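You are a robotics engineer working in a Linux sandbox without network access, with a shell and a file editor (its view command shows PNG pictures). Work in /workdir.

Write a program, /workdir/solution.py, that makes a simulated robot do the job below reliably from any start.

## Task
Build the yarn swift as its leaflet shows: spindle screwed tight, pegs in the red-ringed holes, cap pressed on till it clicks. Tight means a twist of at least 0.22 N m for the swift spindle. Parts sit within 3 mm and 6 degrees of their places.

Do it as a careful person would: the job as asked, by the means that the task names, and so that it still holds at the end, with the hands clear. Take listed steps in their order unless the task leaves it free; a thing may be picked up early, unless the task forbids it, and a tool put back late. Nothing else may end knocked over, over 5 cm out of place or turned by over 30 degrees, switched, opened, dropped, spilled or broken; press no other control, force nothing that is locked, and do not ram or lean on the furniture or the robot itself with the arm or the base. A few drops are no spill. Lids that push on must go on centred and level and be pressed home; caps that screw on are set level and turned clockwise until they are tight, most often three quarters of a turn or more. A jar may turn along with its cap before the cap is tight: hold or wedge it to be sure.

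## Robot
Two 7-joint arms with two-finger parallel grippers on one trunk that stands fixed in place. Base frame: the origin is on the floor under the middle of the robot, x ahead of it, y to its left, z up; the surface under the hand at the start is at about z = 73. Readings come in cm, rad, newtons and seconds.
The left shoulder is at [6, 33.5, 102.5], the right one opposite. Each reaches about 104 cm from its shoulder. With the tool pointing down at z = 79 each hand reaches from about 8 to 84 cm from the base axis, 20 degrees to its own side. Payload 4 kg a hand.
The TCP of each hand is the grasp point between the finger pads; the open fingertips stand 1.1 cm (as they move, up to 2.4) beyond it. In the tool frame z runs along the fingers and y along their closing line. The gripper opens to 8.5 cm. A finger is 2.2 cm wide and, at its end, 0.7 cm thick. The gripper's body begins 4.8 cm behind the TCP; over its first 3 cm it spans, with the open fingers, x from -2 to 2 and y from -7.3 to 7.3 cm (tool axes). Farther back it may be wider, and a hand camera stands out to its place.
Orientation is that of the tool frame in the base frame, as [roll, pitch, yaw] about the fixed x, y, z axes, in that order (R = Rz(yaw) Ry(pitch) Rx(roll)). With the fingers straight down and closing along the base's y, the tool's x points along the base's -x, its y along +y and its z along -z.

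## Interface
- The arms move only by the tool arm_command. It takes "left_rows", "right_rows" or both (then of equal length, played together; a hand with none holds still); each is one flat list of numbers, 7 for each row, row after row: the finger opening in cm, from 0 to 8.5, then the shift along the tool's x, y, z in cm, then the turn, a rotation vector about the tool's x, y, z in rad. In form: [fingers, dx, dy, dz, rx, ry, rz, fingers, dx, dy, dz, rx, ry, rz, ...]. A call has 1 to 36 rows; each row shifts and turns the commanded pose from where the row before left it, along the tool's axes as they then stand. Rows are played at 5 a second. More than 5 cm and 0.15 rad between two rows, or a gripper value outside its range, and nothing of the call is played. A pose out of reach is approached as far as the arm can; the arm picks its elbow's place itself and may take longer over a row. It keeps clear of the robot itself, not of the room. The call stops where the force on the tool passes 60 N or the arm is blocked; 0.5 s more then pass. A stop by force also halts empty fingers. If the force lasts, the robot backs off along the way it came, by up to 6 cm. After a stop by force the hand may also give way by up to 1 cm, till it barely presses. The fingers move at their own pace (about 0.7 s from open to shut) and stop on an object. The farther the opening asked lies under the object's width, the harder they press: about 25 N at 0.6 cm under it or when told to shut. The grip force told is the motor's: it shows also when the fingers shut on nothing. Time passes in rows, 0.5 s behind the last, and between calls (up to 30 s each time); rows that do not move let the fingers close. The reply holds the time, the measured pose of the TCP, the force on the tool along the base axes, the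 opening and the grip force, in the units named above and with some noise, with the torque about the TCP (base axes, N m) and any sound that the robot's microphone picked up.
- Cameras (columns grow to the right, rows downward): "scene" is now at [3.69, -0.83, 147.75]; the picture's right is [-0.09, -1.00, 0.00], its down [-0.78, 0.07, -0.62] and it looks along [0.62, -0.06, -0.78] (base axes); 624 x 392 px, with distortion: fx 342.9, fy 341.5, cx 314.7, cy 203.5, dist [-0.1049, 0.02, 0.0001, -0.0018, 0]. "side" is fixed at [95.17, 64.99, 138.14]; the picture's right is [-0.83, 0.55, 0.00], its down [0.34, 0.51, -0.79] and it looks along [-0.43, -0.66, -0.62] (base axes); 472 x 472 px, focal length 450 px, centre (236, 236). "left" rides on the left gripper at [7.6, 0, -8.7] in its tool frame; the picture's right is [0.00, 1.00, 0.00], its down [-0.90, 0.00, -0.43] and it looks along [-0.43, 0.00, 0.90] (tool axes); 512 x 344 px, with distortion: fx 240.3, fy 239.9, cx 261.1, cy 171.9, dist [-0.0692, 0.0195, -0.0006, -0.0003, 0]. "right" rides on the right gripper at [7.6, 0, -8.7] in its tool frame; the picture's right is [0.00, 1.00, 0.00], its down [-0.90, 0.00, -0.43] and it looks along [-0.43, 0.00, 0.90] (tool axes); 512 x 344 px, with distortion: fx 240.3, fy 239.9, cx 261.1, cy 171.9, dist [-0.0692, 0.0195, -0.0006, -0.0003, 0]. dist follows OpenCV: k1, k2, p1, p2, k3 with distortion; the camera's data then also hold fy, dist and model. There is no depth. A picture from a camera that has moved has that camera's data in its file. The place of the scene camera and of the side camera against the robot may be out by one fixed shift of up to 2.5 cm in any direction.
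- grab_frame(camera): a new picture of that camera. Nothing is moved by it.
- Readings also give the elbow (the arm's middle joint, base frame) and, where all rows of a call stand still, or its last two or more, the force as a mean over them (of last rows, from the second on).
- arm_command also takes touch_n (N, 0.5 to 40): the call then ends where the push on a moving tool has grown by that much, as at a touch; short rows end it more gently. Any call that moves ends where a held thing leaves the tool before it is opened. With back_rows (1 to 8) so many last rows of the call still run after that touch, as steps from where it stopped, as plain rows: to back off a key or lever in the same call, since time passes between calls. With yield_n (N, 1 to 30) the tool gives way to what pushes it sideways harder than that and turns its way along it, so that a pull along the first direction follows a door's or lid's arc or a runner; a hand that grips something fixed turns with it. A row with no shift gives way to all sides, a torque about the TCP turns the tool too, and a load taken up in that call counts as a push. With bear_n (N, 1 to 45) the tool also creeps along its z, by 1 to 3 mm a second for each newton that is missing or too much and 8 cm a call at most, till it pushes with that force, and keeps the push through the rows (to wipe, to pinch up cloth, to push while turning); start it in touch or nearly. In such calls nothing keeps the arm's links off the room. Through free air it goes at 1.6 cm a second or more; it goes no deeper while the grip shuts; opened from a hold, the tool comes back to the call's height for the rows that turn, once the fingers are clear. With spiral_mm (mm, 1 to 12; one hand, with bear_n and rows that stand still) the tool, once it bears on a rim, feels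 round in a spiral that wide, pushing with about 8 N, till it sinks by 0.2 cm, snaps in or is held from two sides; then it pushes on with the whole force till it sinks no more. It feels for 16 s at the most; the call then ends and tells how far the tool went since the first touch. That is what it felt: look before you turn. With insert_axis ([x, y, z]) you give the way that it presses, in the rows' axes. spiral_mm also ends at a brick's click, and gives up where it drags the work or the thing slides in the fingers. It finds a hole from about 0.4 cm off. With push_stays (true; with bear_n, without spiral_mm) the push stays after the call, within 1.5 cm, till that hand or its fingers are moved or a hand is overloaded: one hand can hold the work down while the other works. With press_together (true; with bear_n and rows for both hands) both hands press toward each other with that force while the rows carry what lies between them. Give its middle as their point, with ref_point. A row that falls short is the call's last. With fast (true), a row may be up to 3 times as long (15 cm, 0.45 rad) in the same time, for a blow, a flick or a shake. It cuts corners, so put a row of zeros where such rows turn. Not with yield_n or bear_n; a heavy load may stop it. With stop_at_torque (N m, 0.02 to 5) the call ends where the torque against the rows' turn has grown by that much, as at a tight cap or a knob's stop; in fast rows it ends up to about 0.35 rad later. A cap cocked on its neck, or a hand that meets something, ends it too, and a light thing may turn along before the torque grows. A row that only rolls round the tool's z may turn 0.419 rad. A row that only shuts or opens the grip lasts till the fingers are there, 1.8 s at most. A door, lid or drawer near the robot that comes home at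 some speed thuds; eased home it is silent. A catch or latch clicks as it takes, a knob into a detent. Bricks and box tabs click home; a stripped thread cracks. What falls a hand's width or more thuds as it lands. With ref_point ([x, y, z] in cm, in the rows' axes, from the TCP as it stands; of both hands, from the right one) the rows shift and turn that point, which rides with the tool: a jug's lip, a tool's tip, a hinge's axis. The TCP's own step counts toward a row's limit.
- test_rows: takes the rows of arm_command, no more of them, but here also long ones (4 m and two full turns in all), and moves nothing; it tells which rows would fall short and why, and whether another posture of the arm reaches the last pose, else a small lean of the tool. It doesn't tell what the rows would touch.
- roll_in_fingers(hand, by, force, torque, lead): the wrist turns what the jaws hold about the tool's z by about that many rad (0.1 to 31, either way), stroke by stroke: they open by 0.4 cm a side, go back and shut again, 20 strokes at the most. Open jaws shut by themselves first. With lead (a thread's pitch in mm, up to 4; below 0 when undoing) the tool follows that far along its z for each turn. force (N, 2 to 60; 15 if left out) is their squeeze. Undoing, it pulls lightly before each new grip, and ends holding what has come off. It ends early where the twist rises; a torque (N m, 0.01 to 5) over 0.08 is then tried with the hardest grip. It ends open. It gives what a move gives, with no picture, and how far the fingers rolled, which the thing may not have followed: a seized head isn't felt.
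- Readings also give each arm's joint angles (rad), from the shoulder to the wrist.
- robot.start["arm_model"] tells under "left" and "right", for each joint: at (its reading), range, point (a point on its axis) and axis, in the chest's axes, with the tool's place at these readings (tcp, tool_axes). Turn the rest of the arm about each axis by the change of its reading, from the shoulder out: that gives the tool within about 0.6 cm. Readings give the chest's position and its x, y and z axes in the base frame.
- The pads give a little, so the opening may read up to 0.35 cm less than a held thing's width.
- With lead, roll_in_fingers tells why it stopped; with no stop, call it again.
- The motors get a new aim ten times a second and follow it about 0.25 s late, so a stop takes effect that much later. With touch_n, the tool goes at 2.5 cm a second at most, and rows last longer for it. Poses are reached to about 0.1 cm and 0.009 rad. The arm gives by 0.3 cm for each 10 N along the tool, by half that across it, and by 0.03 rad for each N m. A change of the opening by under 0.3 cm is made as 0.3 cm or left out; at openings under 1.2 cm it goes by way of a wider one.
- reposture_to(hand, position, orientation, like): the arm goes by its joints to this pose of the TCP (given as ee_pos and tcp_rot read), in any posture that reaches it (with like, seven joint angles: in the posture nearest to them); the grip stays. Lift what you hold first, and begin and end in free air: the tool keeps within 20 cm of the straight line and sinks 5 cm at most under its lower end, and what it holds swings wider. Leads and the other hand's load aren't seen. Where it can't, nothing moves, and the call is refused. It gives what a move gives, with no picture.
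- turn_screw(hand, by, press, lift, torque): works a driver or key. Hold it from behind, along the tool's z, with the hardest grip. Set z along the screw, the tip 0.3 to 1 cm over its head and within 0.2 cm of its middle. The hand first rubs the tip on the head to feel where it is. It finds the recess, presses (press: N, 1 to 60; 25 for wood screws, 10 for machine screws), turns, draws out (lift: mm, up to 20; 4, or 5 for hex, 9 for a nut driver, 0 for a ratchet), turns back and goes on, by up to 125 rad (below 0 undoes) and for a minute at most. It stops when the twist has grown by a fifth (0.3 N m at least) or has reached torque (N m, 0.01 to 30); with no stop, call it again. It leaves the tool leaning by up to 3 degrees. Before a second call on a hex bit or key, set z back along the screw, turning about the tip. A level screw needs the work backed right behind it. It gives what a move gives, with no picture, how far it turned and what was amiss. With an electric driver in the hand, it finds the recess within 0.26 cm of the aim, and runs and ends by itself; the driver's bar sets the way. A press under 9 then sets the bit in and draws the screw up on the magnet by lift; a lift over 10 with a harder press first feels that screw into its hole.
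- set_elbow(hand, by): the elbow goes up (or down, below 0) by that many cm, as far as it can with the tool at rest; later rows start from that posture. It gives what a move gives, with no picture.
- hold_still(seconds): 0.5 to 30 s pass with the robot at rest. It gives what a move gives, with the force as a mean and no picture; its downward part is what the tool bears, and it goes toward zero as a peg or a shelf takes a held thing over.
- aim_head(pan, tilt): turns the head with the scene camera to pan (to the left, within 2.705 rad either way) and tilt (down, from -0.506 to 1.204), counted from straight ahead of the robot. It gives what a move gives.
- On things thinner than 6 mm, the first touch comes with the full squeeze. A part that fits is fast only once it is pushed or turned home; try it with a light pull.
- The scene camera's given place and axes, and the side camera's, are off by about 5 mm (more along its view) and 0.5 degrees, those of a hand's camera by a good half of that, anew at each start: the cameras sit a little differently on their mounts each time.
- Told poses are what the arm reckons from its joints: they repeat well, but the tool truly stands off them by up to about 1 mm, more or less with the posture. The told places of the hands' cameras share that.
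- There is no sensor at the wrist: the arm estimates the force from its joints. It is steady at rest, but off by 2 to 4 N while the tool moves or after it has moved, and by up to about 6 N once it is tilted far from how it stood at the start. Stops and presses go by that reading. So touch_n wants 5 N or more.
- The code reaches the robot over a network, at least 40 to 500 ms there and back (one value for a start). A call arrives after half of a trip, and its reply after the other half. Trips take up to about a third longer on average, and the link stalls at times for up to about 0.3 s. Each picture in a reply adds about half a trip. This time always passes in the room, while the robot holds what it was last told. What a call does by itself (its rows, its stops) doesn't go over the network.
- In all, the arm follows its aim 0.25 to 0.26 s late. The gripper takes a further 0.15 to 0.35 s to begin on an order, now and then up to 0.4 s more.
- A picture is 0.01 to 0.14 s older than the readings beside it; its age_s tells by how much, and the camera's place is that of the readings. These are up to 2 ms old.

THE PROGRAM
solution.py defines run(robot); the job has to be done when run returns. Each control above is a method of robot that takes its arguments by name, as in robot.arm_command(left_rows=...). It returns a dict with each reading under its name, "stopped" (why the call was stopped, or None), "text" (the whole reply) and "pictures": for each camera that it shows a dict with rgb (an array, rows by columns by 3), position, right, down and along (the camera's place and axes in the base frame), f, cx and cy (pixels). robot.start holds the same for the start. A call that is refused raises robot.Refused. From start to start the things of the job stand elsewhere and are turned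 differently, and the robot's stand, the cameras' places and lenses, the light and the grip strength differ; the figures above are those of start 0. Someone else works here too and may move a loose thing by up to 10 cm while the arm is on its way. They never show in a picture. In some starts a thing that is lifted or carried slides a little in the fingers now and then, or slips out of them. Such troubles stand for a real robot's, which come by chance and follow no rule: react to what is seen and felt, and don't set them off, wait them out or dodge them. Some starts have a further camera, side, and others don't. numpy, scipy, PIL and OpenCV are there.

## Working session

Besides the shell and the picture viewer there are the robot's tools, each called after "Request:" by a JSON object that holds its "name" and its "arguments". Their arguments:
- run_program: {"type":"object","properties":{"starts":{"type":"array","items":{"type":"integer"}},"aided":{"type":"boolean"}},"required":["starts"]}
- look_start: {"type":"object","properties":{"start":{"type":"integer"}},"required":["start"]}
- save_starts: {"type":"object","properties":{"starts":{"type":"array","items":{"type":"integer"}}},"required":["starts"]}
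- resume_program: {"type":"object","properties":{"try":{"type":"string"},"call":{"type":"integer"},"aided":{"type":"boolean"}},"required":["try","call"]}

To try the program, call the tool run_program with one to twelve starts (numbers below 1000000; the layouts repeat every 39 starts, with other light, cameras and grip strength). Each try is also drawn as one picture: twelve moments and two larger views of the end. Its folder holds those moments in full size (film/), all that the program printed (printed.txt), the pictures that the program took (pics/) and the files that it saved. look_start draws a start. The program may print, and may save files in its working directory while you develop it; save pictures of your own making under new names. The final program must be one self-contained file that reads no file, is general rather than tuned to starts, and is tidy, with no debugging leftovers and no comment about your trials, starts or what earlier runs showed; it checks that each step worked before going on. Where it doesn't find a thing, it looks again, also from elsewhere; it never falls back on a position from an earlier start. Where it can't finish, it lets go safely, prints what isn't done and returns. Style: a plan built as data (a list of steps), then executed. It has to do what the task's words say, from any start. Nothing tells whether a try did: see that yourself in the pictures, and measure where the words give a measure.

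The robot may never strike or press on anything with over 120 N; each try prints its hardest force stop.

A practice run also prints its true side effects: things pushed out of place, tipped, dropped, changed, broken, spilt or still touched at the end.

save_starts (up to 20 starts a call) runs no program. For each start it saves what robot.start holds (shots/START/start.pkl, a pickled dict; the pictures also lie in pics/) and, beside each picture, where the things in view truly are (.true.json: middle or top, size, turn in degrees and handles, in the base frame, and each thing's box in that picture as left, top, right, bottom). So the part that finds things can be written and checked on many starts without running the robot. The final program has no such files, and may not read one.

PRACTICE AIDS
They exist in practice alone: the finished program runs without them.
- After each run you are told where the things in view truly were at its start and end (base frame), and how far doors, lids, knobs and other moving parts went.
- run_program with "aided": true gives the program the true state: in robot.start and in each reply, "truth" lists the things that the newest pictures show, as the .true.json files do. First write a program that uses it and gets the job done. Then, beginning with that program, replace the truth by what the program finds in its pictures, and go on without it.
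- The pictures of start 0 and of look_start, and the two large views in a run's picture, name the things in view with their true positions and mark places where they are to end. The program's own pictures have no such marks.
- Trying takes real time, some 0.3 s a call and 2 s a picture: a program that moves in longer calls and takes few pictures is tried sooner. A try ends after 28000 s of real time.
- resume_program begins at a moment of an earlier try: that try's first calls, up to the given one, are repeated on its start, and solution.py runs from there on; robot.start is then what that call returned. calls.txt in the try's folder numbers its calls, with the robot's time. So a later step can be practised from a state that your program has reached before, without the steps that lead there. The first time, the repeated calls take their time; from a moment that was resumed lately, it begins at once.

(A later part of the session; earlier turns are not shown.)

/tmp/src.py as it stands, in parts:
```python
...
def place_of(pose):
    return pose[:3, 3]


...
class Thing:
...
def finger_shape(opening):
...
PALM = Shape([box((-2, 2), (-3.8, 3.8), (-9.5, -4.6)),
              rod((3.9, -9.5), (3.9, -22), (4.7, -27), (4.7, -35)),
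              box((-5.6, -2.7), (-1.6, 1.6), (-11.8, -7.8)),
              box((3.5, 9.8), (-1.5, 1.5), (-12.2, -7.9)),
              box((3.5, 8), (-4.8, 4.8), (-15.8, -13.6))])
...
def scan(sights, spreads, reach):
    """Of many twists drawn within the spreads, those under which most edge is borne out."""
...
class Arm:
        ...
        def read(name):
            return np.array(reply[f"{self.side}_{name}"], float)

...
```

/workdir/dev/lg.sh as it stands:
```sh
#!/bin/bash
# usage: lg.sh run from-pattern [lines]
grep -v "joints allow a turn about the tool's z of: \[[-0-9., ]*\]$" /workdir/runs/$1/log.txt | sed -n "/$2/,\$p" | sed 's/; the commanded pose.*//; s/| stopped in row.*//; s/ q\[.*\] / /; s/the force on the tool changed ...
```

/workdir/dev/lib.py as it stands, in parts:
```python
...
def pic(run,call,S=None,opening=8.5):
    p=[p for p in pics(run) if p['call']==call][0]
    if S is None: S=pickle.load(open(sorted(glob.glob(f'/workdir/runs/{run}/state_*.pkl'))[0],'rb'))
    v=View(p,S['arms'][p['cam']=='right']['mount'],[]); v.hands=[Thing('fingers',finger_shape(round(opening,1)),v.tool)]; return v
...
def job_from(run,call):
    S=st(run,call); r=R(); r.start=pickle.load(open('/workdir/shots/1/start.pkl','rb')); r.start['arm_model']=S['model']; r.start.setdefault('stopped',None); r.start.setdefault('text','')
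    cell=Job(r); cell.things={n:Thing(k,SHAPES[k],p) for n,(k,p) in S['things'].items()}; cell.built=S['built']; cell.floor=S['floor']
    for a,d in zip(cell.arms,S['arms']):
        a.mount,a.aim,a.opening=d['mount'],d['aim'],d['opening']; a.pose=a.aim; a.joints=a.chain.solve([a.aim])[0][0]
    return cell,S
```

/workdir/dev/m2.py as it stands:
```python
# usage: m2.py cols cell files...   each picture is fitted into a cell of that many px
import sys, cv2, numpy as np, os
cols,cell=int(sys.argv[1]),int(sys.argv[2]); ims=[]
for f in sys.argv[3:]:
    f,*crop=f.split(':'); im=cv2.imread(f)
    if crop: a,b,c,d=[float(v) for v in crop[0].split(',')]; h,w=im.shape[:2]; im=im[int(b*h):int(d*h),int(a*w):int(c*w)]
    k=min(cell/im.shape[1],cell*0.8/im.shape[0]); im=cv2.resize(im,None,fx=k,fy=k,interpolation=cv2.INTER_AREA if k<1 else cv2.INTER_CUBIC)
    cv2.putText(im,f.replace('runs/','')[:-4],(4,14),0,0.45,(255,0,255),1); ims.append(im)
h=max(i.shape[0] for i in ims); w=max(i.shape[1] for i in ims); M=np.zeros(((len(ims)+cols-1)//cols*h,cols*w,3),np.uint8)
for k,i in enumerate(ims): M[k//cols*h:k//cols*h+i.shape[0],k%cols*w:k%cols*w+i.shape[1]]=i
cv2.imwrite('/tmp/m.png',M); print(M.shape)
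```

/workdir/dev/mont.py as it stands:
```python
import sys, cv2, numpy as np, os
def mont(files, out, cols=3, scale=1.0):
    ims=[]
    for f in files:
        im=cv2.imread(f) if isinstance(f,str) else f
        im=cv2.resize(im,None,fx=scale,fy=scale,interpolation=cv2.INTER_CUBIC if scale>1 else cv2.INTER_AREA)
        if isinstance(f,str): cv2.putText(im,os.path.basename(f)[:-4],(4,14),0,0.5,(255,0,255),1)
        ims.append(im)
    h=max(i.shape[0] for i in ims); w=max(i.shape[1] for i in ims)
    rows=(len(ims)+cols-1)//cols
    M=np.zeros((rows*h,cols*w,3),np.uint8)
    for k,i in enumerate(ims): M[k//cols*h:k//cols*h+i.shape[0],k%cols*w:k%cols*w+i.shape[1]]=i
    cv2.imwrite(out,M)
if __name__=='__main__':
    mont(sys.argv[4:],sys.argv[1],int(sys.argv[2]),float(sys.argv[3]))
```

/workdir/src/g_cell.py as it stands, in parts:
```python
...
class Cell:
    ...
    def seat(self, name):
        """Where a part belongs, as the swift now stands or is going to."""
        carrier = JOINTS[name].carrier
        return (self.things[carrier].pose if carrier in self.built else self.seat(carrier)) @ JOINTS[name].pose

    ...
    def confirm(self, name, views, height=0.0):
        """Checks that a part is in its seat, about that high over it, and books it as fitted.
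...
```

Request:
{"name": "run_program", "arguments": {"starts": [18,9,10,12,13,14,15,16,17,19]}}

```text
start 18: the program ran to its end; ended at 69 s after 25 calls; force stops 0; side effects: none; picture: runs/017_start18/film.png
truly, at the start (base frame, cm): swift foot middle [69.8, -2.5, 74.9], turned 85.0 degrees; short cross bar middle [66.0, 28.0, 74.9], turned 0.0 degrees; white nylon washer middle [59.5, 38.0, 74.9], turned -90.0 degrees; dark swift arm middle [49.5, 25.0, 74.7], turned -90.0 degrees; pale swift arm middle [59.4, -4.4, 74.7], turned 92.0 degrees; skein peg middle [64.5, -22.0, 78.9], turned -90.0 degrees; skein peg middle [64.5, -31.0, 78.9], turned -90.0 degrees; skein peg middle [72.5, -22.0, 78.9], turned -90.0 degrees; skein peg middle [72.5, -31.0, 78.9], turned -90.0 degrees; swift spindle middle [73.0, 36.8, 76.0], turned 91.0 degrees; red spindle cap middle [57.9, -35.6, 75.2], turned -35.0 degrees; green work board middle [73.5, 3.0, 74.4], turned -90.0 degrees; yarn swift leaflet middle [92.6, 3.0, 87.2], turned -90.0 degrees
truly, at the end (base frame, cm): swift foot middle [69.8, -2.5, 74.9], turned 85.0 degrees; short cross bar middle [66.0, 28.0, 74.9], turned 0.0 degrees; white nylon washer middle [59.5, 38.0, 74.9], turned -90.0 degrees; dark swift arm middle [49.5, 25.0, 74.7], turned -90.0 degrees; pale swift arm middle [59.4, -4.4, 74.7], turned 92.0 degrees; skein peg middle [64.5, -22.0, 78.9], turned -90.0 degrees; skein peg middle [64.5, -31.0, 78.9], turned -90.0 degrees; skein peg middle [72.5, -22.0, 78.9], turned -90.0 degrees; skein peg middle [72.5, -31.0, 78.9], turned -90.0 degrees; swift spindle middle [73.0, 36.8, 76.0], turned 91.0 degrees; red spindle cap middle [57.9, -35.6, 75.2], turned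 -35.0 degrees; red jumper middle [62.5, -57.4, 75.3], its own corners (two of the hem, then the upper outer ends) [[59.4, -51.2, 73.3], [71.4, -66.1, 73.3], [62.9, -64.6, 76.5], [59.7, -55.5, 73.1]], the middle of its top edge [68.8, -57.4, 73.4], 18% lying open
foot (set out): there is no room to lay the pale arm down
foot (set out): there is no room to lay the pale arm down
foot (set out): there is no room to lay the pale arm down
foot (set out): there is no room to lay the pale arm down
Not done Step(action='set_out', part='foot')
sim time 69.1 calls 25

start 9: the program ran to its end; ended at 829 s after 293 calls; force stops 0; side effects: none; picture: runs/017_start9/film.png
truly, at the start (base frame, cm): swift foot middle [64.0, -14.9, 74.9], turned 5.0 degrees; short cross bar middle [71.2, 11.5, 74.9], turned 32.0 degrees; white nylon washer middle [60.3, 23.1, 74.9], turned -91.0 degrees; dark swift arm middle [50.0, 10.3, 74.7], turned -91.0 degrees; pale swift arm middle [48.9, -33.7, 74.7], turned -91.0 degrees; skein peg middle [63.8, -37.1, 78.9], turned -91.0 degrees; skein peg middle [63.6, -46.0, 78.9], turned -91.0 degrees; skein peg middle [71.8, -37.3, 78.9], turned -91.0 degrees; skein peg middle [71.6, -46.3, 78.9], turned -91.0 degrees; swift spindle middle [73.4, 28.7, 76.0], turned 22.0 degrees; red spindle cap middle [72.3, -33.1, 75.2], turned 113.0 degrees
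truly, at the end (base frame, cm): swift foot middle [64.1, -10.4, 74.9], turned -91.0 degrees; short cross bar middle [64.2, -10.3, 74.9], turned -1.0 degrees; white nylon washer middle [64.2, -10.4, 79.5], turned -95.0 degrees; dark swift arm middle [64.2, -10.3, 80.5], turned -46.0 degrees; pale swift arm middle [64.1, -10.3, 80.5], turned -136.0 degrees; skein peg middle [54.5, -0.2, 84.7], turned -62.0 degrees; skein peg middle [73.8, -20.5, 84.7], turned -79.0 degrees; skein peg middle [54.1, -20.0, 84.7], turned -61.0 degrees; skein peg middle [74.2, -0.6, 84.7], turned -67.0 degrees; swift spindle middle [64.1, -10.4, 78.4], turned -174.0 degrees; red spindle cap middle [64.1, -10.4, 82.8], turned 127.0 degrees; red jumper middle [62.5, -72.4, 75.3], its own corners (two of the hem, then the upper outer ends) [[59.4, -66.2, 73.3], [71.4, -81.1, 73.3], [62.9, -79.6, 76.5], [59.7, -70.5, 73.1]], the middle of its top edge [68.8, -72.4, 73.4], 18% lying open
pale arm (fit): the pale arm did not come up (stopped in row 5 (right hand): the held thing left the tool; the commanded pose is now the measured one)
sim time 828.3 calls 293

start 10: the program ran to its end; ended at 380 s after 154 calls; force stops 0; side effects: none; picture: runs/017_start10/film.png
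truly, at the start (base frame, cm): swift foot middle [65.4, -6.9, 74.9], turned -165.0 degrees; short cross bar middle [60.6, 13.1, 74.9], turned -18.0 degrees; white nylon washer middle [55.3, 27.4, 74.9], turned -91.0 degrees; dark swift arm middle [45.1, 14.5, 74.7], turned -91.0 degrees; pale swift arm middle [42.6, -35.3, 74.7], turned -90.0 degrees; skein peg middle [59.4, -32.7, 78.9], turned -91.0 degrees; skein peg middle [59.2, -41.7, 78.9], turned -91.0 degrees; skein peg middle [67.4, -32.8, 78.9], turned -91.0 degrees; skein peg middle [67.2, -41.8, 78.9], turned -91.0 degrees; swift spindle middle [67.5, 30.0, 76.1], turned 55.0 degrees; red spindle cap middle [55.0, -16.6, 75.2], turned -2.0 degrees; red jumper middle [57.5, -67.4, 75.3], its own corners (two of the hem, then the upper outer ends) [[54.4, -61.2, 73.3], [66.4, -76.1, 73.3], [57.9, -74.6, 76.5], [54.7, -65.5, 73.1]], the middle of its top edge [63.8, -67.4, 73.4], 18% lying open
truly, at the end (base frame, cm): swift foot middle [59.7, 1.3, 74.9], turned 178.0 degrees; short cross bar middle [59.7, 1.3, 74.9], turned -92.0 degrees; white nylon washer middle [55.3, 27.4, 74.9], turned -91.0 degrees; dark swift arm middle [45.1, 14.5, 74.7], turned -91.0 degrees; pale swift arm middle [42.6, -35.3, 74.7], turned -90.0 degrees; skein peg middle [59.4, -32.7, 78.9], turned -91.0 degrees; skein peg middle [59.2, -41.7, 78.9], turned -91.0 degrees; skein peg middle [67.4, -32.8, 78.9], turned -91.0 degrees; skein peg middle [67.2, -41.8, 78.9], turned -91.0 degrees; swift spindle middle [59.7, 1.3, 79.1], turned -102.0 degrees; red spindle cap middle [55.0, -16.6, 75.2], turned -2.0 degrees; red jumper middle [57.5, -67.4, 75.3], its own corners (two of the hem, then the upper outer ends) [[54.4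, -61.2, 73.3], [66.4, -76.1, 73.3], [57.9, -74.6, 76.5], [54.7, -65.5, 73.1]], the middle of its top edge [63.8, -67.4, 73.4], 18% lying open
spindle (fit): the spindle does not show in its seat
spindle (fit): the spindle does not show anywhere
spindle (fit): the spindle does not show anywhere
spindle (fit): the spindle does not show anywhere
Not done Step(action='fit', part='spindle')
sim time 380.3 calls 154

start 12: the program ran to its end; ended at 746 s after 270 calls; force stops 0; side effects: none; picture: runs/017_start12/film.png
truly, at the start (base frame, cm): swift foot middle [55.7, 7.7, 74.9], turned -87.0 degrees; short cross bar middle [71.7, 25.1, 74.9], turned 112.0 degrees; white nylon washer middle [55.4, 31.9, 74.9], turned -90.0 degrees; dark swift arm middle [45.4, 18.8, 74.7], turned -90.0 degrees; pale swift arm middle [48.6, -23.4, 74.7], turned 82.0 degrees; skein peg middle [60.5, -28.1, 78.9], turned -90.0 degrees; skein peg middle [60.6, -37.1, 78.9], turned -90.0 degrees; skein peg middle [68.5, -28.1, 78.9], turned -90.0 degrees; skein peg middle [68.6, -37.1, 78.9], turned -90.0 degrees; swift spindle middle [52.7, 37.9, 76.0], turned -44.0 degrees; red spindle cap middle [75.3, -20.2, 75.2], turned 51.0 degrees; green work board middle [69.5, -3.1, 74.4], turned -90.0 degrees; yarn swift leaflet middle [88.6, -3.1, 87.2], turned -90.0 degrees
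truly, at the end (base frame, cm): swift foot middle [60.0, 1.8, 74.9], turned -90.0 degrees; short cross bar middle [60.0, 1.8, 74.9], turned 1.0 degrees; white nylon washer middle [60.0, 1.8, 79.5], turned -107.0 degrees; dark swift arm middle [60.0, 1.8, 80.5], turned -45.0 degrees; pale swift arm middle [60.0, 1.8, 80.5], turned 45.0 degrees; skein peg middle [70.0, -8.0, 84.7], turned -89.0 degrees; skein peg middle [50.1, 11.6, 84.7], turned -44.0 degrees; skein peg middle [69.9, 11.8, 84.7], turned -75.0 degrees; skein peg middle [50.2, -8.2, 84.7], turned -44.0 degrees; swift spindle middle [60.0, 1.8, 78.4], turned 156.0 degrees; red spindle cap middle [60.0, 1.8, 82.9], turned 82.0 degrees; red jumper middle [57.5, -62.4, 75.3], its own corners (two of the hem, then the upper outer ends) [[54.4, -56.2, 73.3], [66.4, -71.1, 73.3], [57.9, -69.6, 76.5], [54.7, -60.5, 73.1]], the middle of its top edge [63.8, -62.4, 73.4], 18% lying open
sim time 745.5 calls 270

start 13: the program ran to its end; ended at 432 s after 164 calls; force stops 0; side effects: none; picture: runs/017_start13/film.png
truly, at the start (base frame, cm): swift foot middle [72.4, -16.2, 74.9], turned 145.0 degrees; short cross bar middle [77.5, 9.3, 74.9], turned 56.0 degrees; white nylon washer middle [63.3, 22.6, 74.9], turned -89.0 degrees; dark swift arm middle [53.5, 9.5, 74.7], turned -89.0 degrees; pale swift arm middle [54.2, -34.5, 74.7], turned -89.0 degrees; skein peg middle [69.2, -37.3, 78.9], turned -89.0 degrees; skein peg middle [69.3, -46.3, 78.9], turned -89.0 degrees; skein peg middle [77.2, -37.2, 78.9], turned -89.0 degrees; skein peg middle [77.3, -46.2, 78.9], turned -89.0 degrees; swift spindle middle [69.2, 29.7, 76.0], turned -91.0 degrees; red spindle cap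 middle [58.7, -37.6, 75.2], turned -14.0 degrees; red jumper middle [67.5, -72.5, 75.3], its own corners (two of the hem, then the upper outer ends) [[64.4, -66.2, 73.3], [76.4, -81.1, 73.3], [67.9, -79.6, 76.5], [64.7, -70.5, 73.1]], the middle of its top edge [73.8, -72.4, 73.4], 18% lying open
truly, at the end (base frame, cm): swift foot middle [68.0, -12.5, 74.9], turned 90.0 degrees; short cross bar middle [68.1, -12.6, 74.9], turned 0.0 degrees; white nylon washer middle [63.3, 22.6, 74.9], turned -89.0 degrees; dark swift arm middle [53.5, 9.5, 74.7], turned -89.0 degrees; pale swift arm middle [54.2, -34.5, 74.7], turned -89.0 degrees; skein peg middle [69.2, -37.3, 78.9], turned -89.0 degrees; skein peg middle [69.3, -46.3, 78.9], turned -89.0 degrees; skein peg middle [77.2, -37.2, 78.9], turned -89.0 degrees; skein peg middle [77.3, -46.2, 78.9], turned -89.0 degrees; swift spindle middle [68.0, -12.5, 79.1], turned -108.0 degrees; red spindle cap middle [58.7, -37.6, 75.2], turned -14.0 degrees; red jumper middle [67.5, -72.5, 75.3], its own corners (two of the hem, then the upper outer ends) [[64.4, -66.2, 73.3], [76.4, -81.1, 73.3], [67.9, -79.6, 76.5], [64.7, -70.5, 73.1]], the middle of its top edge [73.8, -72.4, 73.4], 18% lying open
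spindle (fit): the spindle does not show in its seat
spindle (fit): the spindle does not show anywhere
spindle (fit): the spindle is not where it was
spindle (fit): the spindle does not show anywhere
Not done Step(action='fit', part='spindle')
sim time 431.8 calls 164

start 14: the program ran to its end; ended at 730 s after 291 calls; force stops 0; side effects: none; picture: runs/017_start14/film.png
truly, at the start (base frame, cm): swift foot middle [39.2, -7.1, 74.9], turned 88.0 degrees; short cross bar middle [44.6, 24.2, 74.9], turned -174.0 degrees; white nylon washer middle [42.3, 32.3, 74.9], turned -91.0 degrees; dark swift arm middle [28.3, 21.9, 74.7], turned -91.0 degrees; pale swift arm middle [31.7, -24.6, 74.7], turned -91.0 degrees; skein peg middle [46.7, -27.8, 78.9], turned -91.0 degrees; skein peg middle [46.6, -36.8, 78.9], turned -91.0 degrees; skein peg middle [54.7, -27.8, 78.9], turned -91.0 degrees; skein peg middle [54.6, -36.8, 78.9], turned -91.0 degrees; swift spindle middle [34.1, 36.6, 76.0], turned 121.0 degrees; red spindle cap middle [53.3, -19.6, 75.2], turned -117.0 degrees; green work board middle [55.9, -2.9, 74.4], turned -91.0 degrees; yarn swift leaflet middle [75.0, -3.0, 87.2], turned -91.0 degrees; red jumper middle [42.5, -62.4, 75.3], its own corners (two of the hem, then the upper outer ends) [[39.4, -56.2, 73.3], [51.4, -71.1, 73.3], [42.9, -69.6, 76.5], [39.7, -60.5, 73.1]], the middle of its top edge [48.8, -62.4, 73.4], 18% lying open
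truly, at the end (base frame, cm): swift foot middle [45.0, 2.3, 74.9], turned 90.0 degrees; short cross bar middle [44.9, 2.3, 74.9], turned -180.0 degrees; white nylon washer middle [45.0, 2.3, 79.5], turned -123.0 degrees; dark swift arm middle [44.9, 2.3, 80.5], turned -45.0 degrees; pale swift arm middle [45.0, 2.3, 80.5], turned -135.0 degrees; skein peg middle [54.9, -7.5, 84.7], turned -75.0 degrees; skein peg middle [35.0, 12.1, 84.7], turned -26.0 degrees; skein peg middle [54.8, 12.2, 84.7], turned -49.0 degrees; skein peg middle [35.1, -7.7, 84.7], turned -37.0 degrees; swift spindle middle [45.0, 2.3, 78.4], turned -37.0 degrees; red spindle cap middle [45.0, 2.3, 82.8], turned -91.0 degrees; red jumper middle [42.5, -62.4, 75.3], its own corners (two of the hem, then the upper outer ends) [[39.4, -56.2, 73.3], [51.4, -71.1, 73.3], [42.9, -69.6, 76.5], [39.7, -60.5, 73.1]], the middle of its top edge [48.8, -62.4, 73.4], 18% lying open
sim time 729.8 calls 291

start 15: the program ran to its end; ended at 736 s after 283 calls; force stops 0; side effects: none; picture: runs/017_start15/film.png
truly, at the start (base frame, cm): swift foot middle [64.0, -16.2, 74.9], turned 99.0 degrees; short cross bar middle [68.0, 11.3, 74.9], turned -122.0 degrees; white nylon washer middle [58.1, 22.6, 74.9], turned -92.0 degrees; dark swift arm middle [47.6, 10.0, 74.7], turned -92.0 degrees; pale swift arm middle [46.1, -34.0, 74.7], turned -92.0 degrees; skein peg middle [61.0, -37.5, 78.9], turned -92.0 degrees; skein peg middle [60.7, -46.5, 78.9], turned -92.0 degrees; skein peg middle [69.0, -37.8, 78.9], turned -92.0 degrees; skein peg middle [68.7, -46.8, 78.9], turned -92.0 degrees; swift spindle middle [71.9, 28.7, 76.0], turned 79.0 degrees; red spindle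 cap middle [69.0, -53.3, 75.2], turned -48.0 degrees; red jumper middle [57.5, -72.4, 75.3], its own corners (two of the hem, then the upper outer ends) [[54.4, -66.2, 73.3], [66.4, -81.1, 73.3], [57.9, -79.6, 76.5], [54.7, -70.5, 73.1]], the middle of its top edge [63.8, -72.4, 73.4], 18% lying open; green work board middle [70.8, -12.8, 74.4], turned -92.0 degrees
truly, at the end (base frame, cm): swift foot middle [61.3, -12.0, 74.9], turned 86.0 degrees; short cross bar middle [61.3, -12.0, 74.9], turned 178.0 degrees; white nylon washer middle [61.4, -12.0, 79.5], turned -112.0 degrees; dark swift arm middle [61.3, -12.0, 80.5], turned -48.0 degrees; pale swift arm middle [61.3, -12.0, 80.5], turned -138.0 degrees; skein peg middle [70.7, -22.4, 84.7], turned -92.0 degrees; skein peg middle [52.0, -1.6, 84.7], turned -52.0 degrees; skein peg middle [71.8, -2.7, 84.7], turned -78.0 degrees; skein peg middle [50.9, -21.3, 84.7], turned -55.0 degrees; swift spindle middle [61.3, -12.0, 78.4], turned -4.0 degrees; red spindle cap middle [61.3, -12.0, 82.8], turned -12.0 degrees; red jumper middle [57.5, -72.4, 75.3], its own corners (two of the hem, then the upper outer ends) [[54.4, -66.2, 73.3], [66.4, -81.1, 73.3], [57.9, -79.6, 76.5], [54.7, -70.5, 73.1]], the middle of its top edge [63.8, -72.4, 73.4], 18% lying open
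sim time 735.7 calls 283

start 16: the program ran to its end; ended at 571 s after 188 calls; force stops 0; side effects: none; picture: runs/017_start16/film.png
truly, at the start (base frame, cm): swift foot middle [39.1, -7.2, 74.9], turned 71.0 degrees; short cross bar middle [52.9, 19.4, 74.9], turned 135.0 degrees; white nylon washer middle [39.2, 32.2, 74.9], turned -90.0 degrees; dark swift arm middle [29.2, 19.2, 74.7], turned -90.0 degrees; pale swift arm middle [29.2, -24.8, 74.7], turned -90.0 degrees; skein peg middle [44.2, -27.8, 78.9], turned -90.0 degrees; skein peg middle [44.2, -36.8, 78.9], turned -90.0 degrees; skein peg middle [52.2, -27.8, 78.9], turned -90.0 degrees; skein peg middle [52.2, -36.8, 78.9], turned -90.0 degrees; swift spindle middle [48.5, 38.5, 76.0], turned 81.0 degrees; red spindle cap middle [37.8, -24.9, 75.2], turned -107.0 degrees; green work board middle [53.2, -2.8, 74.4], turned -90.0 degrees; red jumper middle [42.5, -62.5, 75.3], its own corners (two of the hem, then the upper outer ends) [[39.4, -56.2, 73.3], [51.4, -71.1, 73.3], [42.9, -69.6, 76.5], [39.7, -60.5, 73.1]], the middle of its top edge [48.8, -62.4, 73.4], 18% lying open; yarn swift leaflet middle [72.2, -2.8, 87.2], turned -90.0 degrees
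truly, at the end (base frame, cm): swift foot middle [43.3, -3.6, 74.9], turned 90.0 degrees; short cross bar middle [43.3, -3.6, 74.9], turned -180.0 degrees; white nylon washer middle [43.3, -3.6, 79.5], turned -117.0 degrees; dark swift arm middle [43.3, -3.7, 80.5], turned -44.0 degrees; pale swift arm middle [29.2, -24.8, 74.7], turned -90.0 degrees; skein peg middle [44.2, -27.8, 78.9], turned -90.0 degrees; skein peg middle [44.2, -36.8, 78.9], turned -90.0 degrees; skein peg middle [52.2, -27.8, 78.9], turned -90.0 degrees; skein peg middle [52.2, -36.8, 78.9], turned -90.0 degrees; swift spindle middle [43.3, -3.6, 78.4], turned -52.0 degrees; red spindle cap middle [37.8, -24.9, 75.2], turned -107.0 degrees; red jumper middle [42.5, -62.5, 75.3], its own corners (two of the hem, then the upper outer ends) [[39.4, -56.2, 73.3], [51.4, -71.1, 73.3], [42.9, -69.6, 76.5], [39.7, -60.5, 73.1]], the middle of its top edge [48.8, -62.4, 73.4], 18% lying open
pale arm (fit): the pale arm is not where it was
pale arm (fit): the pale arm is not where it was
pale arm (fit): the pale arm is not where it was
pale arm (fit): the pale arm is not where it was
Not done Step(action='fit', part='pale arm')
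sim time 570.8 calls 188

start 17: the program ran to its end; ended at 809 s after 308 calls; force stops 0; side effects: none; picture: runs/017_start17/film.png
truly, at the start (base frame, cm): swift foot middle [66.9, -7.5, 74.9], turned 48.0 degrees; short cross bar middle [76.1, 16.2, 74.9], turned -87.0 degrees; white nylon washer middle [58.8, 21.5, 74.9], turned -88.0 degrees; dark swift arm middle [49.2, 8.2, 74.7], turned -88.0 degrees; pale swift arm middle [50.6, -35.8, 74.7], turned -88.0 degrees; skein peg middle [65.7, -38.3, 78.9], turned -88.0 degrees; skein peg middle [66.0, -47.3, 78.9], turned -88.0 degrees; skein peg middle [73.7, -38.0, 78.9], turned -88.0 degrees; skein peg middle [74.0, -47.0, 78.9], turned -88.0 degrees; swift spindle middle [67.5, 29.2, 76.0], turned -10.0 degrees; red spindle cap middle [59.9, -53.9, 75.2], turned 29.0 degrees; red jumper middle [62.5, -72.4, 75.3], its own corners (two of the hem, then the upper outer ends) [[59.4, -66.2, 73.3], [71.4, -81.1, 73.3], [62.9, -79.6, 76.5], [59.7, -70.5, 73.1]], the middle of its top edge [68.8, -72.4, 73.4], 18% lying open
truly, at the end (base frame, cm): swift foot middle [64.2, 0.8, 74.9], turned 92.0 degrees; short cross bar middle [64.2, 0.8, 74.9], turned -178.0 degrees; white nylon washer middle [64.2, 0.8, 79.5], turned -99.0 degrees; dark swift arm middle [64.2, 0.8, 80.5], turned -43.0 degrees; pale swift arm middle [64.2, 0.8, 80.5], turned -133.0 degrees; skein peg middle [74.5, -8.8, 84.7], turned -83.0 degrees; skein peg middle [54.0, 10.4, 84.7], turned -30.0 degrees; skein peg middle [73.8, 11.0, 84.7], turned -73.0 degrees; skein peg middle [54.6, -9.4, 84.7], turned -32.0 degrees; swift spindle middle [64.2, 0.8, 78.4], turned -111.0 degrees; red spindle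 cap middle [64.2, 0.8, 82.8], turned 68.0 degrees; red jumper middle [62.5, -72.4, 75.3], its own corners (two of the hem, then the upper outer ends) [[59.4, -66.2, 73.3], [71.4, -81.1, 73.3], [62.9, -79.6, 76.5], [59.7, -70.5, 73.1]], the middle of its top edge [68.8, -72.4, 73.4], 18% lying open
foot (set out): the right hand did not get there (stopped in row 7 (right hand): the held thing left the tool; the commanded pose is now the measured one)
cap (fit): the cap is not where it was
sim time 808.8 calls 308

start 19: the program ran to its end; ended at 695 s after 268 calls; force stops 0; side effects: none; picture: runs/017_start19/film.png
truly, at the start (base frame, cm): swift foot middle [70.5, -9.8, 74.9], turned 148.0 degrees; short cross bar middle [69.2, 13.4, 74.9], turned -12.0 degrees; white nylon washer middle [59.5, 28.0, 74.9], turned -90.0 degrees; dark swift arm middle [46.7, 15.7, 74.7], turned -90.0 degrees; pale swift arm middle [49.5, -29.0, 74.7], turned -90.0 degrees; skein peg middle [64.5, -32.0, 78.9], turned -90.0 degrees; skein peg middle [64.5, -41.0, 78.9], turned -90.0 degrees; skein peg middle [72.5, -32.0, 78.9], turned -90.0 degrees; skein peg middle [72.5, -41.0, 78.9], turned -90.0 degrees; swift spindle middle [78.3, 27.1, 76.0], turned -143.0 degrees; red spindle cap middle [74.1, -49.3, 75.2], turned 116.0 degrees; red jumper middle [62.5, -67.4, 75.3], its own corners (two of the hem, then the upper outer ends) [[59.4, -61.2, 73.3], [71.4, -76.1, 73.3], [62.9, -74.6, 76.5], [59.7, -65.5, 73.1]], the middle of its top edge [68.8, -67.4, 73.4], 18% lying open
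truly, at the end (base frame, cm): swift foot middle [62.6, -2.1, 74.9], turned 90.0 degrees; short cross bar middle [62.6, -2.1, 74.9], turned 0.0 degrees; white nylon washer middle [62.6, -2.1, 79.5], turned -106.0 degrees; dark swift arm middle [62.6, -2.1, 80.5], turned -45.0 degrees; pale swift arm middle [62.6, -2.1, 80.5], turned -135.0 degrees; skein peg middle [72.5, -11.9, 84.7], turned -89.0 degrees; skein peg middle [52.7, 7.8, 84.7], turned -49.0 degrees; skein peg middle [72.5, 7.8, 84.7], turned -75.0 degrees; skein peg middle [52.7, -12.0, 84.7], turned -42.0 degrees; swift spindle middle [62.6, -2.1, 78.4], turned 107.0 degrees; red spindle cap middle [62.6, -2.1, 82.8], turned 161.0 degrees; red jumper middle [62.5, -67.4, 75.3], its own corners (two of the hem, then the upper outer ends) [[59.4, -61.2, 73.3], [71.4, -76.1, 73.3], [62.9, -74.6, 76.5], [59.7, -65.5, 73.1]], the middle of its top edge [68.8, -67.4, 73.4], 18% lying open
sim time 695.4 calls 268
```

```bash
cd /workdir && for r in 017_start10 017_start13; do grep -B4 -m1 "SETBACK" runs/$r/log.txt | sed 's/\] \[.*\] /] ... /' | cut -c1-220; done; grep -B3 "SETBACK in pick" runs/017_start16/log.txt | grep "fit\|#" | cut -c1-150 | head -8
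```

```text
  #83 look right pic30
  #84 look left pic31
compare spindle    
     fit16 compare [-0.153  0.097 -0.426 -0.013 -0.02   0.001] ... spin:47/123 foot:93/133 cros:20/49 spin:32/108 foot:93/106 cros:48/55
  SETBACK in fit: the spindle does not show in its seat
  #104 look right pic33
  #105 look left pic34
compare spindle    
     fit20 compare [-0.014 -0.208 -0.279  0.023 -0.034 -0.   ] ... spin:28/123 foot:58/79 cros:90/103 spin:34/102 foot:67/82 cros:95/108
  SETBACK in fit: the spindle does not show in its seat
  #158 look left pic50
     fit28 locate [ 0.077  0.748  0.     0.    -0.     0.002] pale:126/326
  #167 look left pic53
     fit33 locate [ 0.161  0.108  0.     0.    -0.     0.   ] pale:128/323
  #176 look left pic56
     fit38 locate [ 0.121 -0.024  0.     0.    -0.    -0.   ] pale:133/323
  #185 look left pic59
     fit43 locate [ 0.126  0.039  0.     0.    -0.    -0.   ] pale:132/323
```

```bash
cd /workdir && python3 dev/m2.py 3 540 runs/017_start10/fit016_0.jpg runs/017_start10/fit016_1.jpg runs/017_start13/fit020_0.jpg runs/017_start13/fit020_1.jpg runs/017_start16/fit028_0.jpg runs/017_start16/fit033_0.jpg; bash dev/lg.sh 017_start16 "=== look_round" 13
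```

```text
(864, 1620, 3)
=== look_round parts at call 14
      board      [52.84 -2.91 73.86]  -0.2
      dark arm   [29.27 19.15 73.86]  89.9
      pale arm   [ 29.11 -28.05  73.86]  89.8
      cross bar  [52.96 19.33 73.86]  135.4
      foot       [39.11 -7.28 73.86]  70.3
      peg 1      [ 44.11 -27.95  75.46]  -0.2
      peg 2      [ 44.09 -37.02  75.46]  -0.1
      peg 3      [ 52.14 -27.99  75.46]  0.7
      peg 4      [ 52.11 -37.02  75.46]  3.0
      washer     [39.27 32.18 74.66]  -0.1
      spindle    [51.37 38.64 75.01] [-0.99  0.17  0.  ] 172.1
      cap        [ 37.7  -25.01  73.86]  1.5
```

View /tmp/m.png

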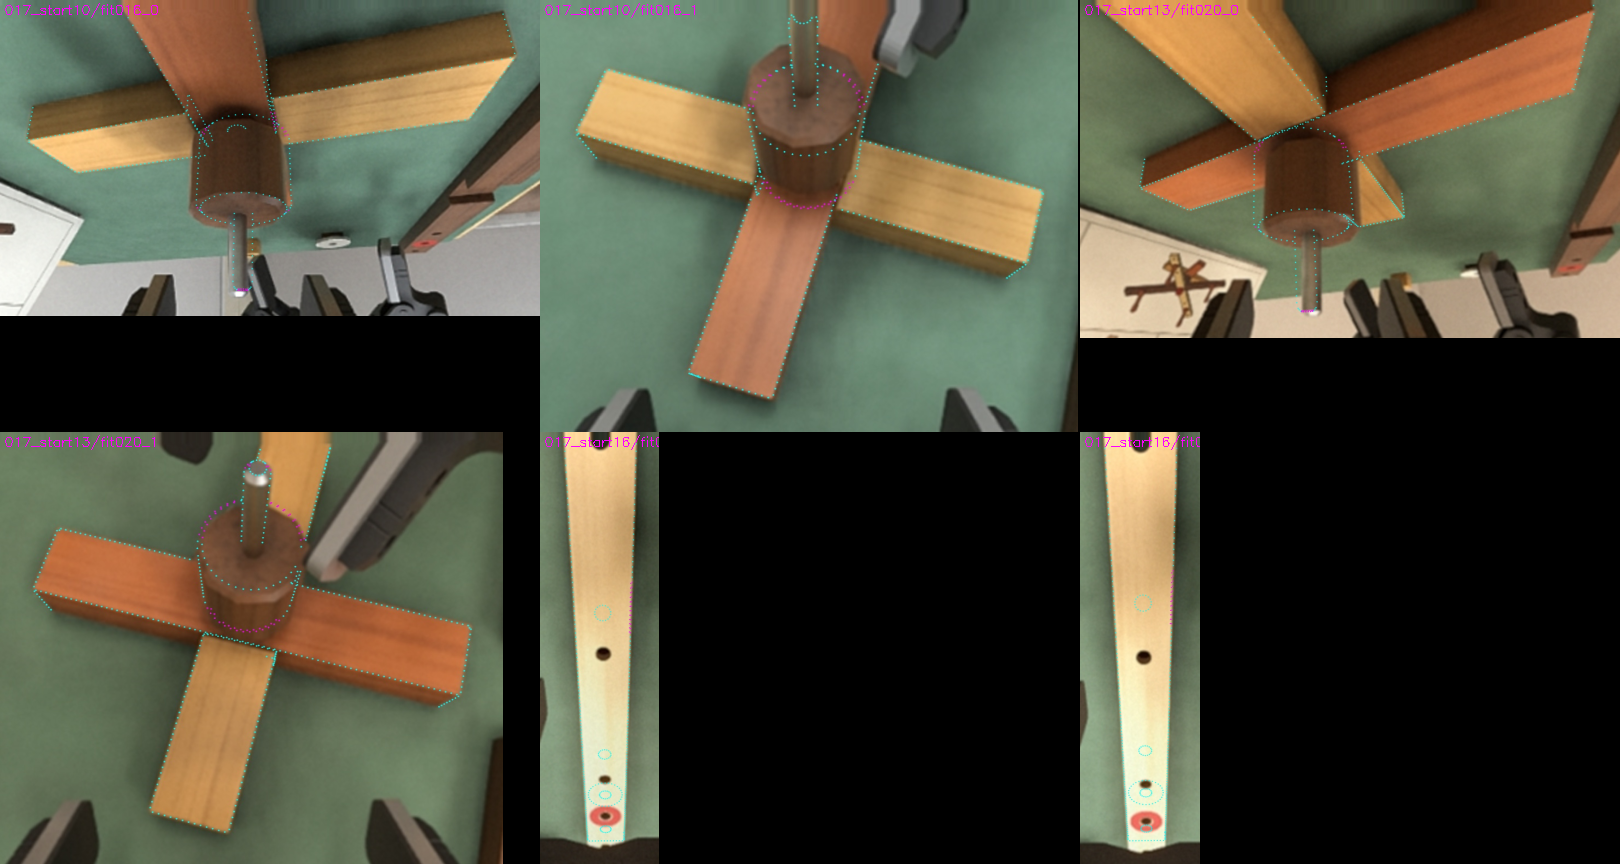

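```bash
cd /workdir && cat > /tmp/d.py <<'EOF'
exec(open('/workdir/dev/lib.py').read())
import re
_adj=adjust
def case(run,c0,c1,state):
    job,S=job_from(run,state)
    log=open(f'/workdir/runs/{run}/log.txt').read()
    vs=[pic(run,c0,S,5.2),pic(run,c1,S,8.5)]
    for v,o in ((0,1),(1,0)): vs[v].hands=vs[v].hands+[Thing('fingers',finger_shape((5.2,8.5)[o]),vs[o].tool),Thing('palm',PALM,vs[o].tool)]
    job.things.pop('spindle',None)
    return job,vs
def spy(sights,spreads,reaches):
    for r in (reaches,reaches[1:],(12,)):
        v,s=_adj(sights,spreads,r) if len(r)>1 else (scan(sights,spreads,12),np.zeros((0,2)))
        print(r,v[0],v[1][:3],v[3:,:3].round(2).tolist(),s.round().astype(int).tolist())
    return _adj(sights,spreads,reaches)
adjust=spy
for run,c0,c1 in (('017_start10',83,84),('017_start13',104,105)):
    calls=sorted(int(f.split('_')[-1][:-4]) for f in glob.glob(f'/workdir/runs/{run}/state_*.pkl'))
    job,vs=case(run,c0,c1,calls[-2]); print(calls,place_of(job.seat('spindle')))
    try: print(job.confirm('spindle',vs,0.8))
    except Setback as e: print(e)
EOF
python3 /tmp/d.py; bash dev/lg.sh 017_start13 "^lower right" 22 | tail -14 | cut -c1-200
```

```text
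[15, 26, 45, 152] [59.292  1.992 75.853]
(12, 4, 3, 2, 2) [-0.269  0.143 -0.338 -0.03  -0.023  0.002] [-0.46   0.466 -0.055] [[0.0, 0.0, -0.17], [0.02, 0.12, 0.06], [0.0, 0.0, 0.09]] [[45, 121], [84, 134], [3, 43], [39, 94], [93, 107], [48, 54]]
(4, 3, 2, 2) [-0.018  0.037 -0.019 -0.007 -0.014 -0.001] [-0.163  0.086 -0.023] [[-0.0, 0.0, -0.1], [-0.02, -0.04, -0.17], [0.0, 0.0, -0.11]] [[26, 122], [22, 116], [5, 32], [29, 92], [30, 114], [8, 56]]
(12,) [-0.232 -0.015 -0.306 -0.06  -0.007 -0.02 ] [-0.352  0.462 -0.06 ] [[0.0, 0.0, 0.18], [-0.06, 0.11, 0.07], [0.0, 0.0, 0.45]] []
the spindle does not show in its seat
[15, 26, 47, 162] [ 68.609 -12.983  75.848]
(12, 4, 3, 2, 2) [ 0.056 -0.017 -0.274 -0.001  0.005 -0.001] [-0.494 -0.421  0.031] [[0.0, -0.0, 0.12], [0.05, -0.01, 0.03], [-0.0, -0.0, 0.23]] [[26, 124], [59, 79], [90, 103], [12, 111], [66, 81], [95, 108]]
(4, 3, 2, 2) [ 0.016 -0.007 -0.108 -0.007  0.006  0.   ] [-0.285 -0.37   0.047] [[-0.0, 0.0, 0.0], [0.04, 0.04, 0.08], [-0.0, 0.0, 0.12]] [[19, 124], [30, 77], [43, 99], [9, 103], [31, 78], [43, 99]]
(12,) [ 0.151 -0.088 -0.14  -0.005 -0.013  0.015] [-0.497 -0.451  0.041] [[0.0, 0.0, -0.1], [-0.01, -0.02, 0.08], [0.0, 0.0, 0.0]] []
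the spindle does not show in its seat
  #43 t127.5 r n12 {'touch_n': 6} p[63.44, -13.11, 76.59] w3.4 F[0.0, -1.8, 1.5] M[0.36, 0.15, 0.39] 
let_go right
  #44 t129.7 r n1  p[63.42, -13.11, 76.58] w4.39 F[-1.0, -1.3, -1.3] M[0.42, 0.03, 0.39]  
  #45 t131.9 r n6  p[63.41, -13.09, 81.35] w4.39 F[-0.2, 0.6, -1.8] M[0.1, -0.15, 0.14]  
compare cross bar    
     fit6 compare [ 0.009  0.016  0.025 -0.013 -0.002 -0.002] [ 0.037  0.034 -0.08  -0.001  0.    -0.002] [-0.001 -0.031  0.025  0.    -0.001  0.001] cros:114/125 foot:97/115 cros:118/132 foot:80/95
=== fit cross bar at call 47
      foot       [ 68.61 -12.98  73.85]  -89.1
      cross bar  [ 68.61 -12.98  73.85]  0.9
fit spindle
set_aside spindle 
pick spindle [left cost 0.1 open 6.4]
  #48 t139.6 l n15  p[68.83, 29.98, 82.04] w6.43 F[-0.1, 0.3, 1.0] M[0.02, -0.11, -0.07] 
locate spindle 
```

```bash
cd /workdir && for r in 017_start10 017_start13; do grep -B22 -m1 "SETBACK" runs/$r/log.txt | grep -v " look \|^compare\|^line_up" | sed 's/\] \[\([^]]*\)\] \[.*\] /] [\1] ... /; s/; the commanded.*//' | cut -c1-220; done
```

```text
     fit14 compare [-0.008  0.     0.013 -0.001  0.007  0.001] [-0.002 -0.002  0.025  0.    -0.001 -0.   ] ... spin:58/115 foot:105/130 cros:86/106 spin:35/61 foot:92/105 cros:56/69
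  #74 t172.8 arm_com r n2  p[59.1, 1.03, 80.74] w4.21 F[-1.6, 1.6, -1.4] M[-0.29, -0.1, -0.08]  
     fit15 compare [-0.003 -0.003 -0.03   0.001  0.023 -0.002] [-0.005 -0.008  0.028 -0.    -0.001  0.   ] ... spin:67/123 foot:105/132 cros:93/112 spin:39/71 foot:90/103 cros:49/53
  #77 t175.6 arm_com r n2  p[59.15, 0.99, 80.66] w4.21 F[-1.0, 2.0, -1.7] M[-0.25, -0.22, -0.08]  
  #78 t177.7 arm_com r n12 {'touch_n': 6} p[59.15, 0.98, 80.32] w4.21 F[0.0, 1.6, 0.3] M[-0.36, -0.05, 0.04] q[-0.2, 1.1, -0.8, 1.7, -0.9, 0.2, -1.1] stopped in row 6 (right hand): the force on the tool changed by as muc
     > right joints allow a turn about the tool's z of: [2.269, -6.109] | stopped in row 6 (right hand): the force on the tool changed by as much as was asked
  #79 t184.6 arm_com r n2 {'bear_n': 8, 'spiral_mm': 5, 'insert_axis': [0.7591459212770681, -0.01014916627203638, 0.6508413513540563]} p[59.48, 0.48, 79.49] w4.21 F[0.6, 3.9, 1.0] M[-0.57, 0.03, -0.03]  stopped in row 2 
     > right joints allow a turn about the tool's z of: [2.269, -6.109] | the right tool went since the first touch: [0.32, -0.51, -0.83] | stopped in row 2 (right hand): it sank and bears again, or is held from two side
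  #80 t186.6 arm_com r n4 {'touch_n': 6} p[59.48, 0.46, 79.49] w4.21 F[0.4, 3.7, 1.8] M[-0.61, 0.02, -0.06]  stopped in row 4 (right hand): the force on the tool changed by as much as was asked
     > right joints allow a turn about the tool's z of: [2.269, -6.109] | stopped in row 4 (right hand): the force on the tool changed by as much as was asked
let_go right
  #81 t188.6 arm_com r n1  p[59.48, 0.47, 79.49] w5.25 F[0.4, 3.6, 1.4] M[-0.57, -0.02, -0.04]  
  #82 t190.6 arm_com r n6  p[59.45, 0.45, 84.49] w5.25 F[-1.0, 0.7, -1.2] M[-0.04, -0.29, -0.05]  
     fit16 compare [-0.153  0.097 -0.426 -0.013 -0.02   0.001] [-0.404  0.542  0.009 -0.     0.    -0.015] ... spin:47/123 foot:93/133 cros:20/49 spin:32/108 foot:93/106 cros:48/55
  SETBACK in fit: the spindle does not show in its seat
     fit18 compare [ 0.028  0.004 -0.019 -0.001  0.02   0.001] [-0.048  0.025  0.066  0.001 -0.001  0.   ] ... spin:71/108 foot:71/94 cros:133/150 spin:41/72 foot:58/71 cros:92/102
  #96 t232.3 arm_com r n2  p[68.11, -13.76, 80.99] w4.12 F[-0.6, -1.9, -1.9] M[0.51, 0.11, 0.37]  
     fit19 compare [ 0.029 -0.011 -0.016  0.001  0.001 -0.001] [ 0.04  -0.02   0.065  0.001 -0.001 -0.001] ... spin:65/98 foot:79/102 cros:136/150 spin:38/71 foot:58/72 cros:91/102
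  #99 t236.7 arm_com r n12 {'touch_n': 6} p[68.1, -13.78, 80.45] w4.12 F[-1.7, -1.2, -0.5] M[0.17, 0.03, 0.24] q[-0.3, 1.0, -0.6, 1.6, -0.9, 0.4, -1.2] stopped in row 6 (right hand): the force on the tool changed by as m
     > right joints allow a turn about the tool's z of: [2.094, -5.934] | stopped in row 6 (right hand): the force on the tool changed by as much as was asked
  #100 t254.9 arm_com r n2 {'bear_n': 8, 'spiral_mm': 5, 'insert_axis': [0.7229067298497044, -0.00524606039293557, 0.6909257114830514]} p[67.61, -13.35, 79.48] w4.12 F[-2.3, -4.8, 6.2] M[0.54, -0.18, 0.16]  
     > right joints allow a turn about the tool's z of: [2.094, -5.934] | the right tool went since the first touch: [-0.5, 0.38, -0.03]
  #101 t256.3 arm_com r n2 {'touch_n': 6} p[67.61, -13.35, 79.48] w4.12 F[-2.3, -4.9, 6.3] M[0.54, -0.18, 0.16]  
     > right joints allow a turn about the tool's z of: [2.094, -5.934]
let_go right
  #102 t258.3 arm_com r n1  p[67.59, -13.36, 79.48] w5.21 F[-1.0, -1.8, -1.5] M[0.48, -0.13, 0.2]  
  #103 t260.5 arm_com r n6  p[67.52, -13.17, 83.97] w5.21 F[-1.5, -2.2, -1.4] M[0.37, 0.02, 0.15]  
     fit20 compare [-0.014 -0.208 -0.279  0.023 -0.034 -0.   ] [-0.477 -0.428  0.032  0.001 -0.    -0.012] ... spin:28/123 foot:58/79 cros:90/103 spin:34/102 foot:67/82 cros:95/108
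  SETBACK in fit: the spindle does not show in its seat
```

```bash
cd /workdir && for r in 017_start10 017_start13; do grep -B48 -m1 "SETBACK" runs/$r/log.txt | head -26 | grep -v " look \|^compare\|^line_up\|joints allow" | sed 's/\] \[\([^]]*\)\] \[.*\] /] [\1] ... /; s/; the commanded.*//' | cut -c1-170; done;  python3 dev/m2.py 4 420 runs/017_start10/fit013_?.jpg runs/017_start10/fit015_?.jpg runs/017_start13/fit017_?.jpg runs/017_start13/fit019_?.jpg
```

```text
     fit11 compare [-0.036 -0.017 -0.16   0.001  0.041 -0.002] [ 0.02  -0.009  0.021  0.    -0.001  0.001] ... spin:66/109 foot:107/128 cros:79/93 spin:30/64 foot:90/99 c
  #62 t159.3 arm_com r n2  p[59.19, 0.98, 80.84] w4.21 F[-1.1, 3.4, -2.1] M[-0.21, -0.24, -0.14]  
  #63 t160.6 arm_com r n2  p[59.17, 1.02, 80.85] w4.21 F[-1.2, 3.2, -2.5] M[-0.14, -0.29, -0.15]  
     fit12 compare [ 0.041 -0.003 -0.035 -0.     0.028  0.   ] [ 0.002 -0.005  0.032 -0.    -0.001 -0.001] ... spin:78/131 foot:104/128 cros:81/100 spin:33/69 foot:90/103
  #66 t163.4 arm_com r n2  p[59.15, 1.08, 80.69] w4.21 F[-1.9, 3.8, -1.4] M[-0.35, -0.2, -0.32]  
     fit13 compare [-0.012  0.003 -0.03  -0.     0.025  0.   ] [-0.014  0.013  0.023 -0.    -0.001 -0.001] ... spin:61/112 foot:104/130 cros:84/103 spin:38/71 foot:90/102
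  #69 t166.2 arm_com r n2  p[59.16, 1.02, 80.79] w4.21 F[-1.4, 4.1, -2.0] M[-0.43, -0.26, -0.18]  
  #70 t168.2 arm_com r n12 {'touch_n': 6} p[59.16, 1.03, 80.37] w4.21 F[-0.9, 3.0, 0.8] M[-0.35, -0.13, -0.07] q[-0.2, 1.0, -0.7, 1.7, -0.9, 0.2, -1.2] stopped in row 6 (
  #71 t169.7 arm_com r n3  p[59.15, 1.02, 81.17] w4.21 F[-1.4, 2.6, -2.9] M[-0.09, -0.23, -0.09]  
lower right  
  #79 t209.9 arm_com r n2  p[68.02, -13.74, 80.98] w4.12 F[-1.2, -3.1, -1.6] M[0.67, -0.17, 0.23]  
  #80 t211.2 arm_com r n2  p[68.13, -13.85, 80.98] w4.12 F[-1.1, -2.4, -2.5] M[0.58, -0.14, 0.31]  
  #81 t212.6 arm_com r n2  p[68.13, -13.85, 80.99] w4.12 F[-1.1, -2.5, -2.5] M[0.6, -0.16, 0.32]  
  #82 t214.9 arm_com r n12 {'touch_n': 6} p[68.06, -13.84, 80.48] w4.12 F[-1.0, -3.0, -1.8] M[0.51, 0.11, 0.37] q[-0.3, 1.0, -0.6, 1.6, -0.9, 0.3, -1.2] stopped in row 6 
  #83 t216.7 arm_com r n4  p[68.08, -13.77, 81.41] w4.12 F[-1.1, -3.4, -2.7] M[0.76, 0.0, 0.31]  
lower right  
     fit16 compare [-0.193  0.013  0.082 -0.001 -0.035  0.001] [-0.081  0.024  0.063  0.001 -0.001 -0.   ] ... spin:72/128 foot:83/106 cros:135/151 spin:41/73 foot:57/72 
  #86 t220.1 arm_com r n2  p[67.99, -13.82, 80.96] w4.12 F[-1.8, -1.7, -2.7] M[0.49, -0.1, 0.0]  
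  #87 t221.5 arm_com r n2  p[68.08, -13.92, 80.93] w4.12 F[-1.4, -2.8, -0.9] M[0.5, 0.17, 0.33]  
  #88 t222.9 arm_com r n2  p[67.93, -13.79, 80.93] w4.12 F[-1.2, -2.5, -1.3] M[0.63, 0.01, 0.18]  
     fit17 compare [ 0.133 -0.005 -0.03   0.001  0.01  -0.001] [ 0.044 -0.021  0.062  0.001 -0.001  0.   ] ... spin:85/122 foot:72/94 cros:130/151 spin:35/72 foot:58/71 c
  #91 t226.3 arm_com r n2  p[68.08, -13.79, 80.94] w4.12 F[-1.1, -1.9, -1.1] M[0.38, -0.17, 0.31]  
  #92 t227.7 arm_com r n2  p[68.09, -13.79, 80.94] w4.12 F[-1.0, -1.9, -1.0] M[0.38, -0.15, 0.32]  
  #93 t229.1 arm_com r n2  p[67.98, -13.8, 80.94] w4.12 F[-0.8, -2.1, -1.9] M[0.46, 0.0, 0.31]  
(672, 1680, 3)
```

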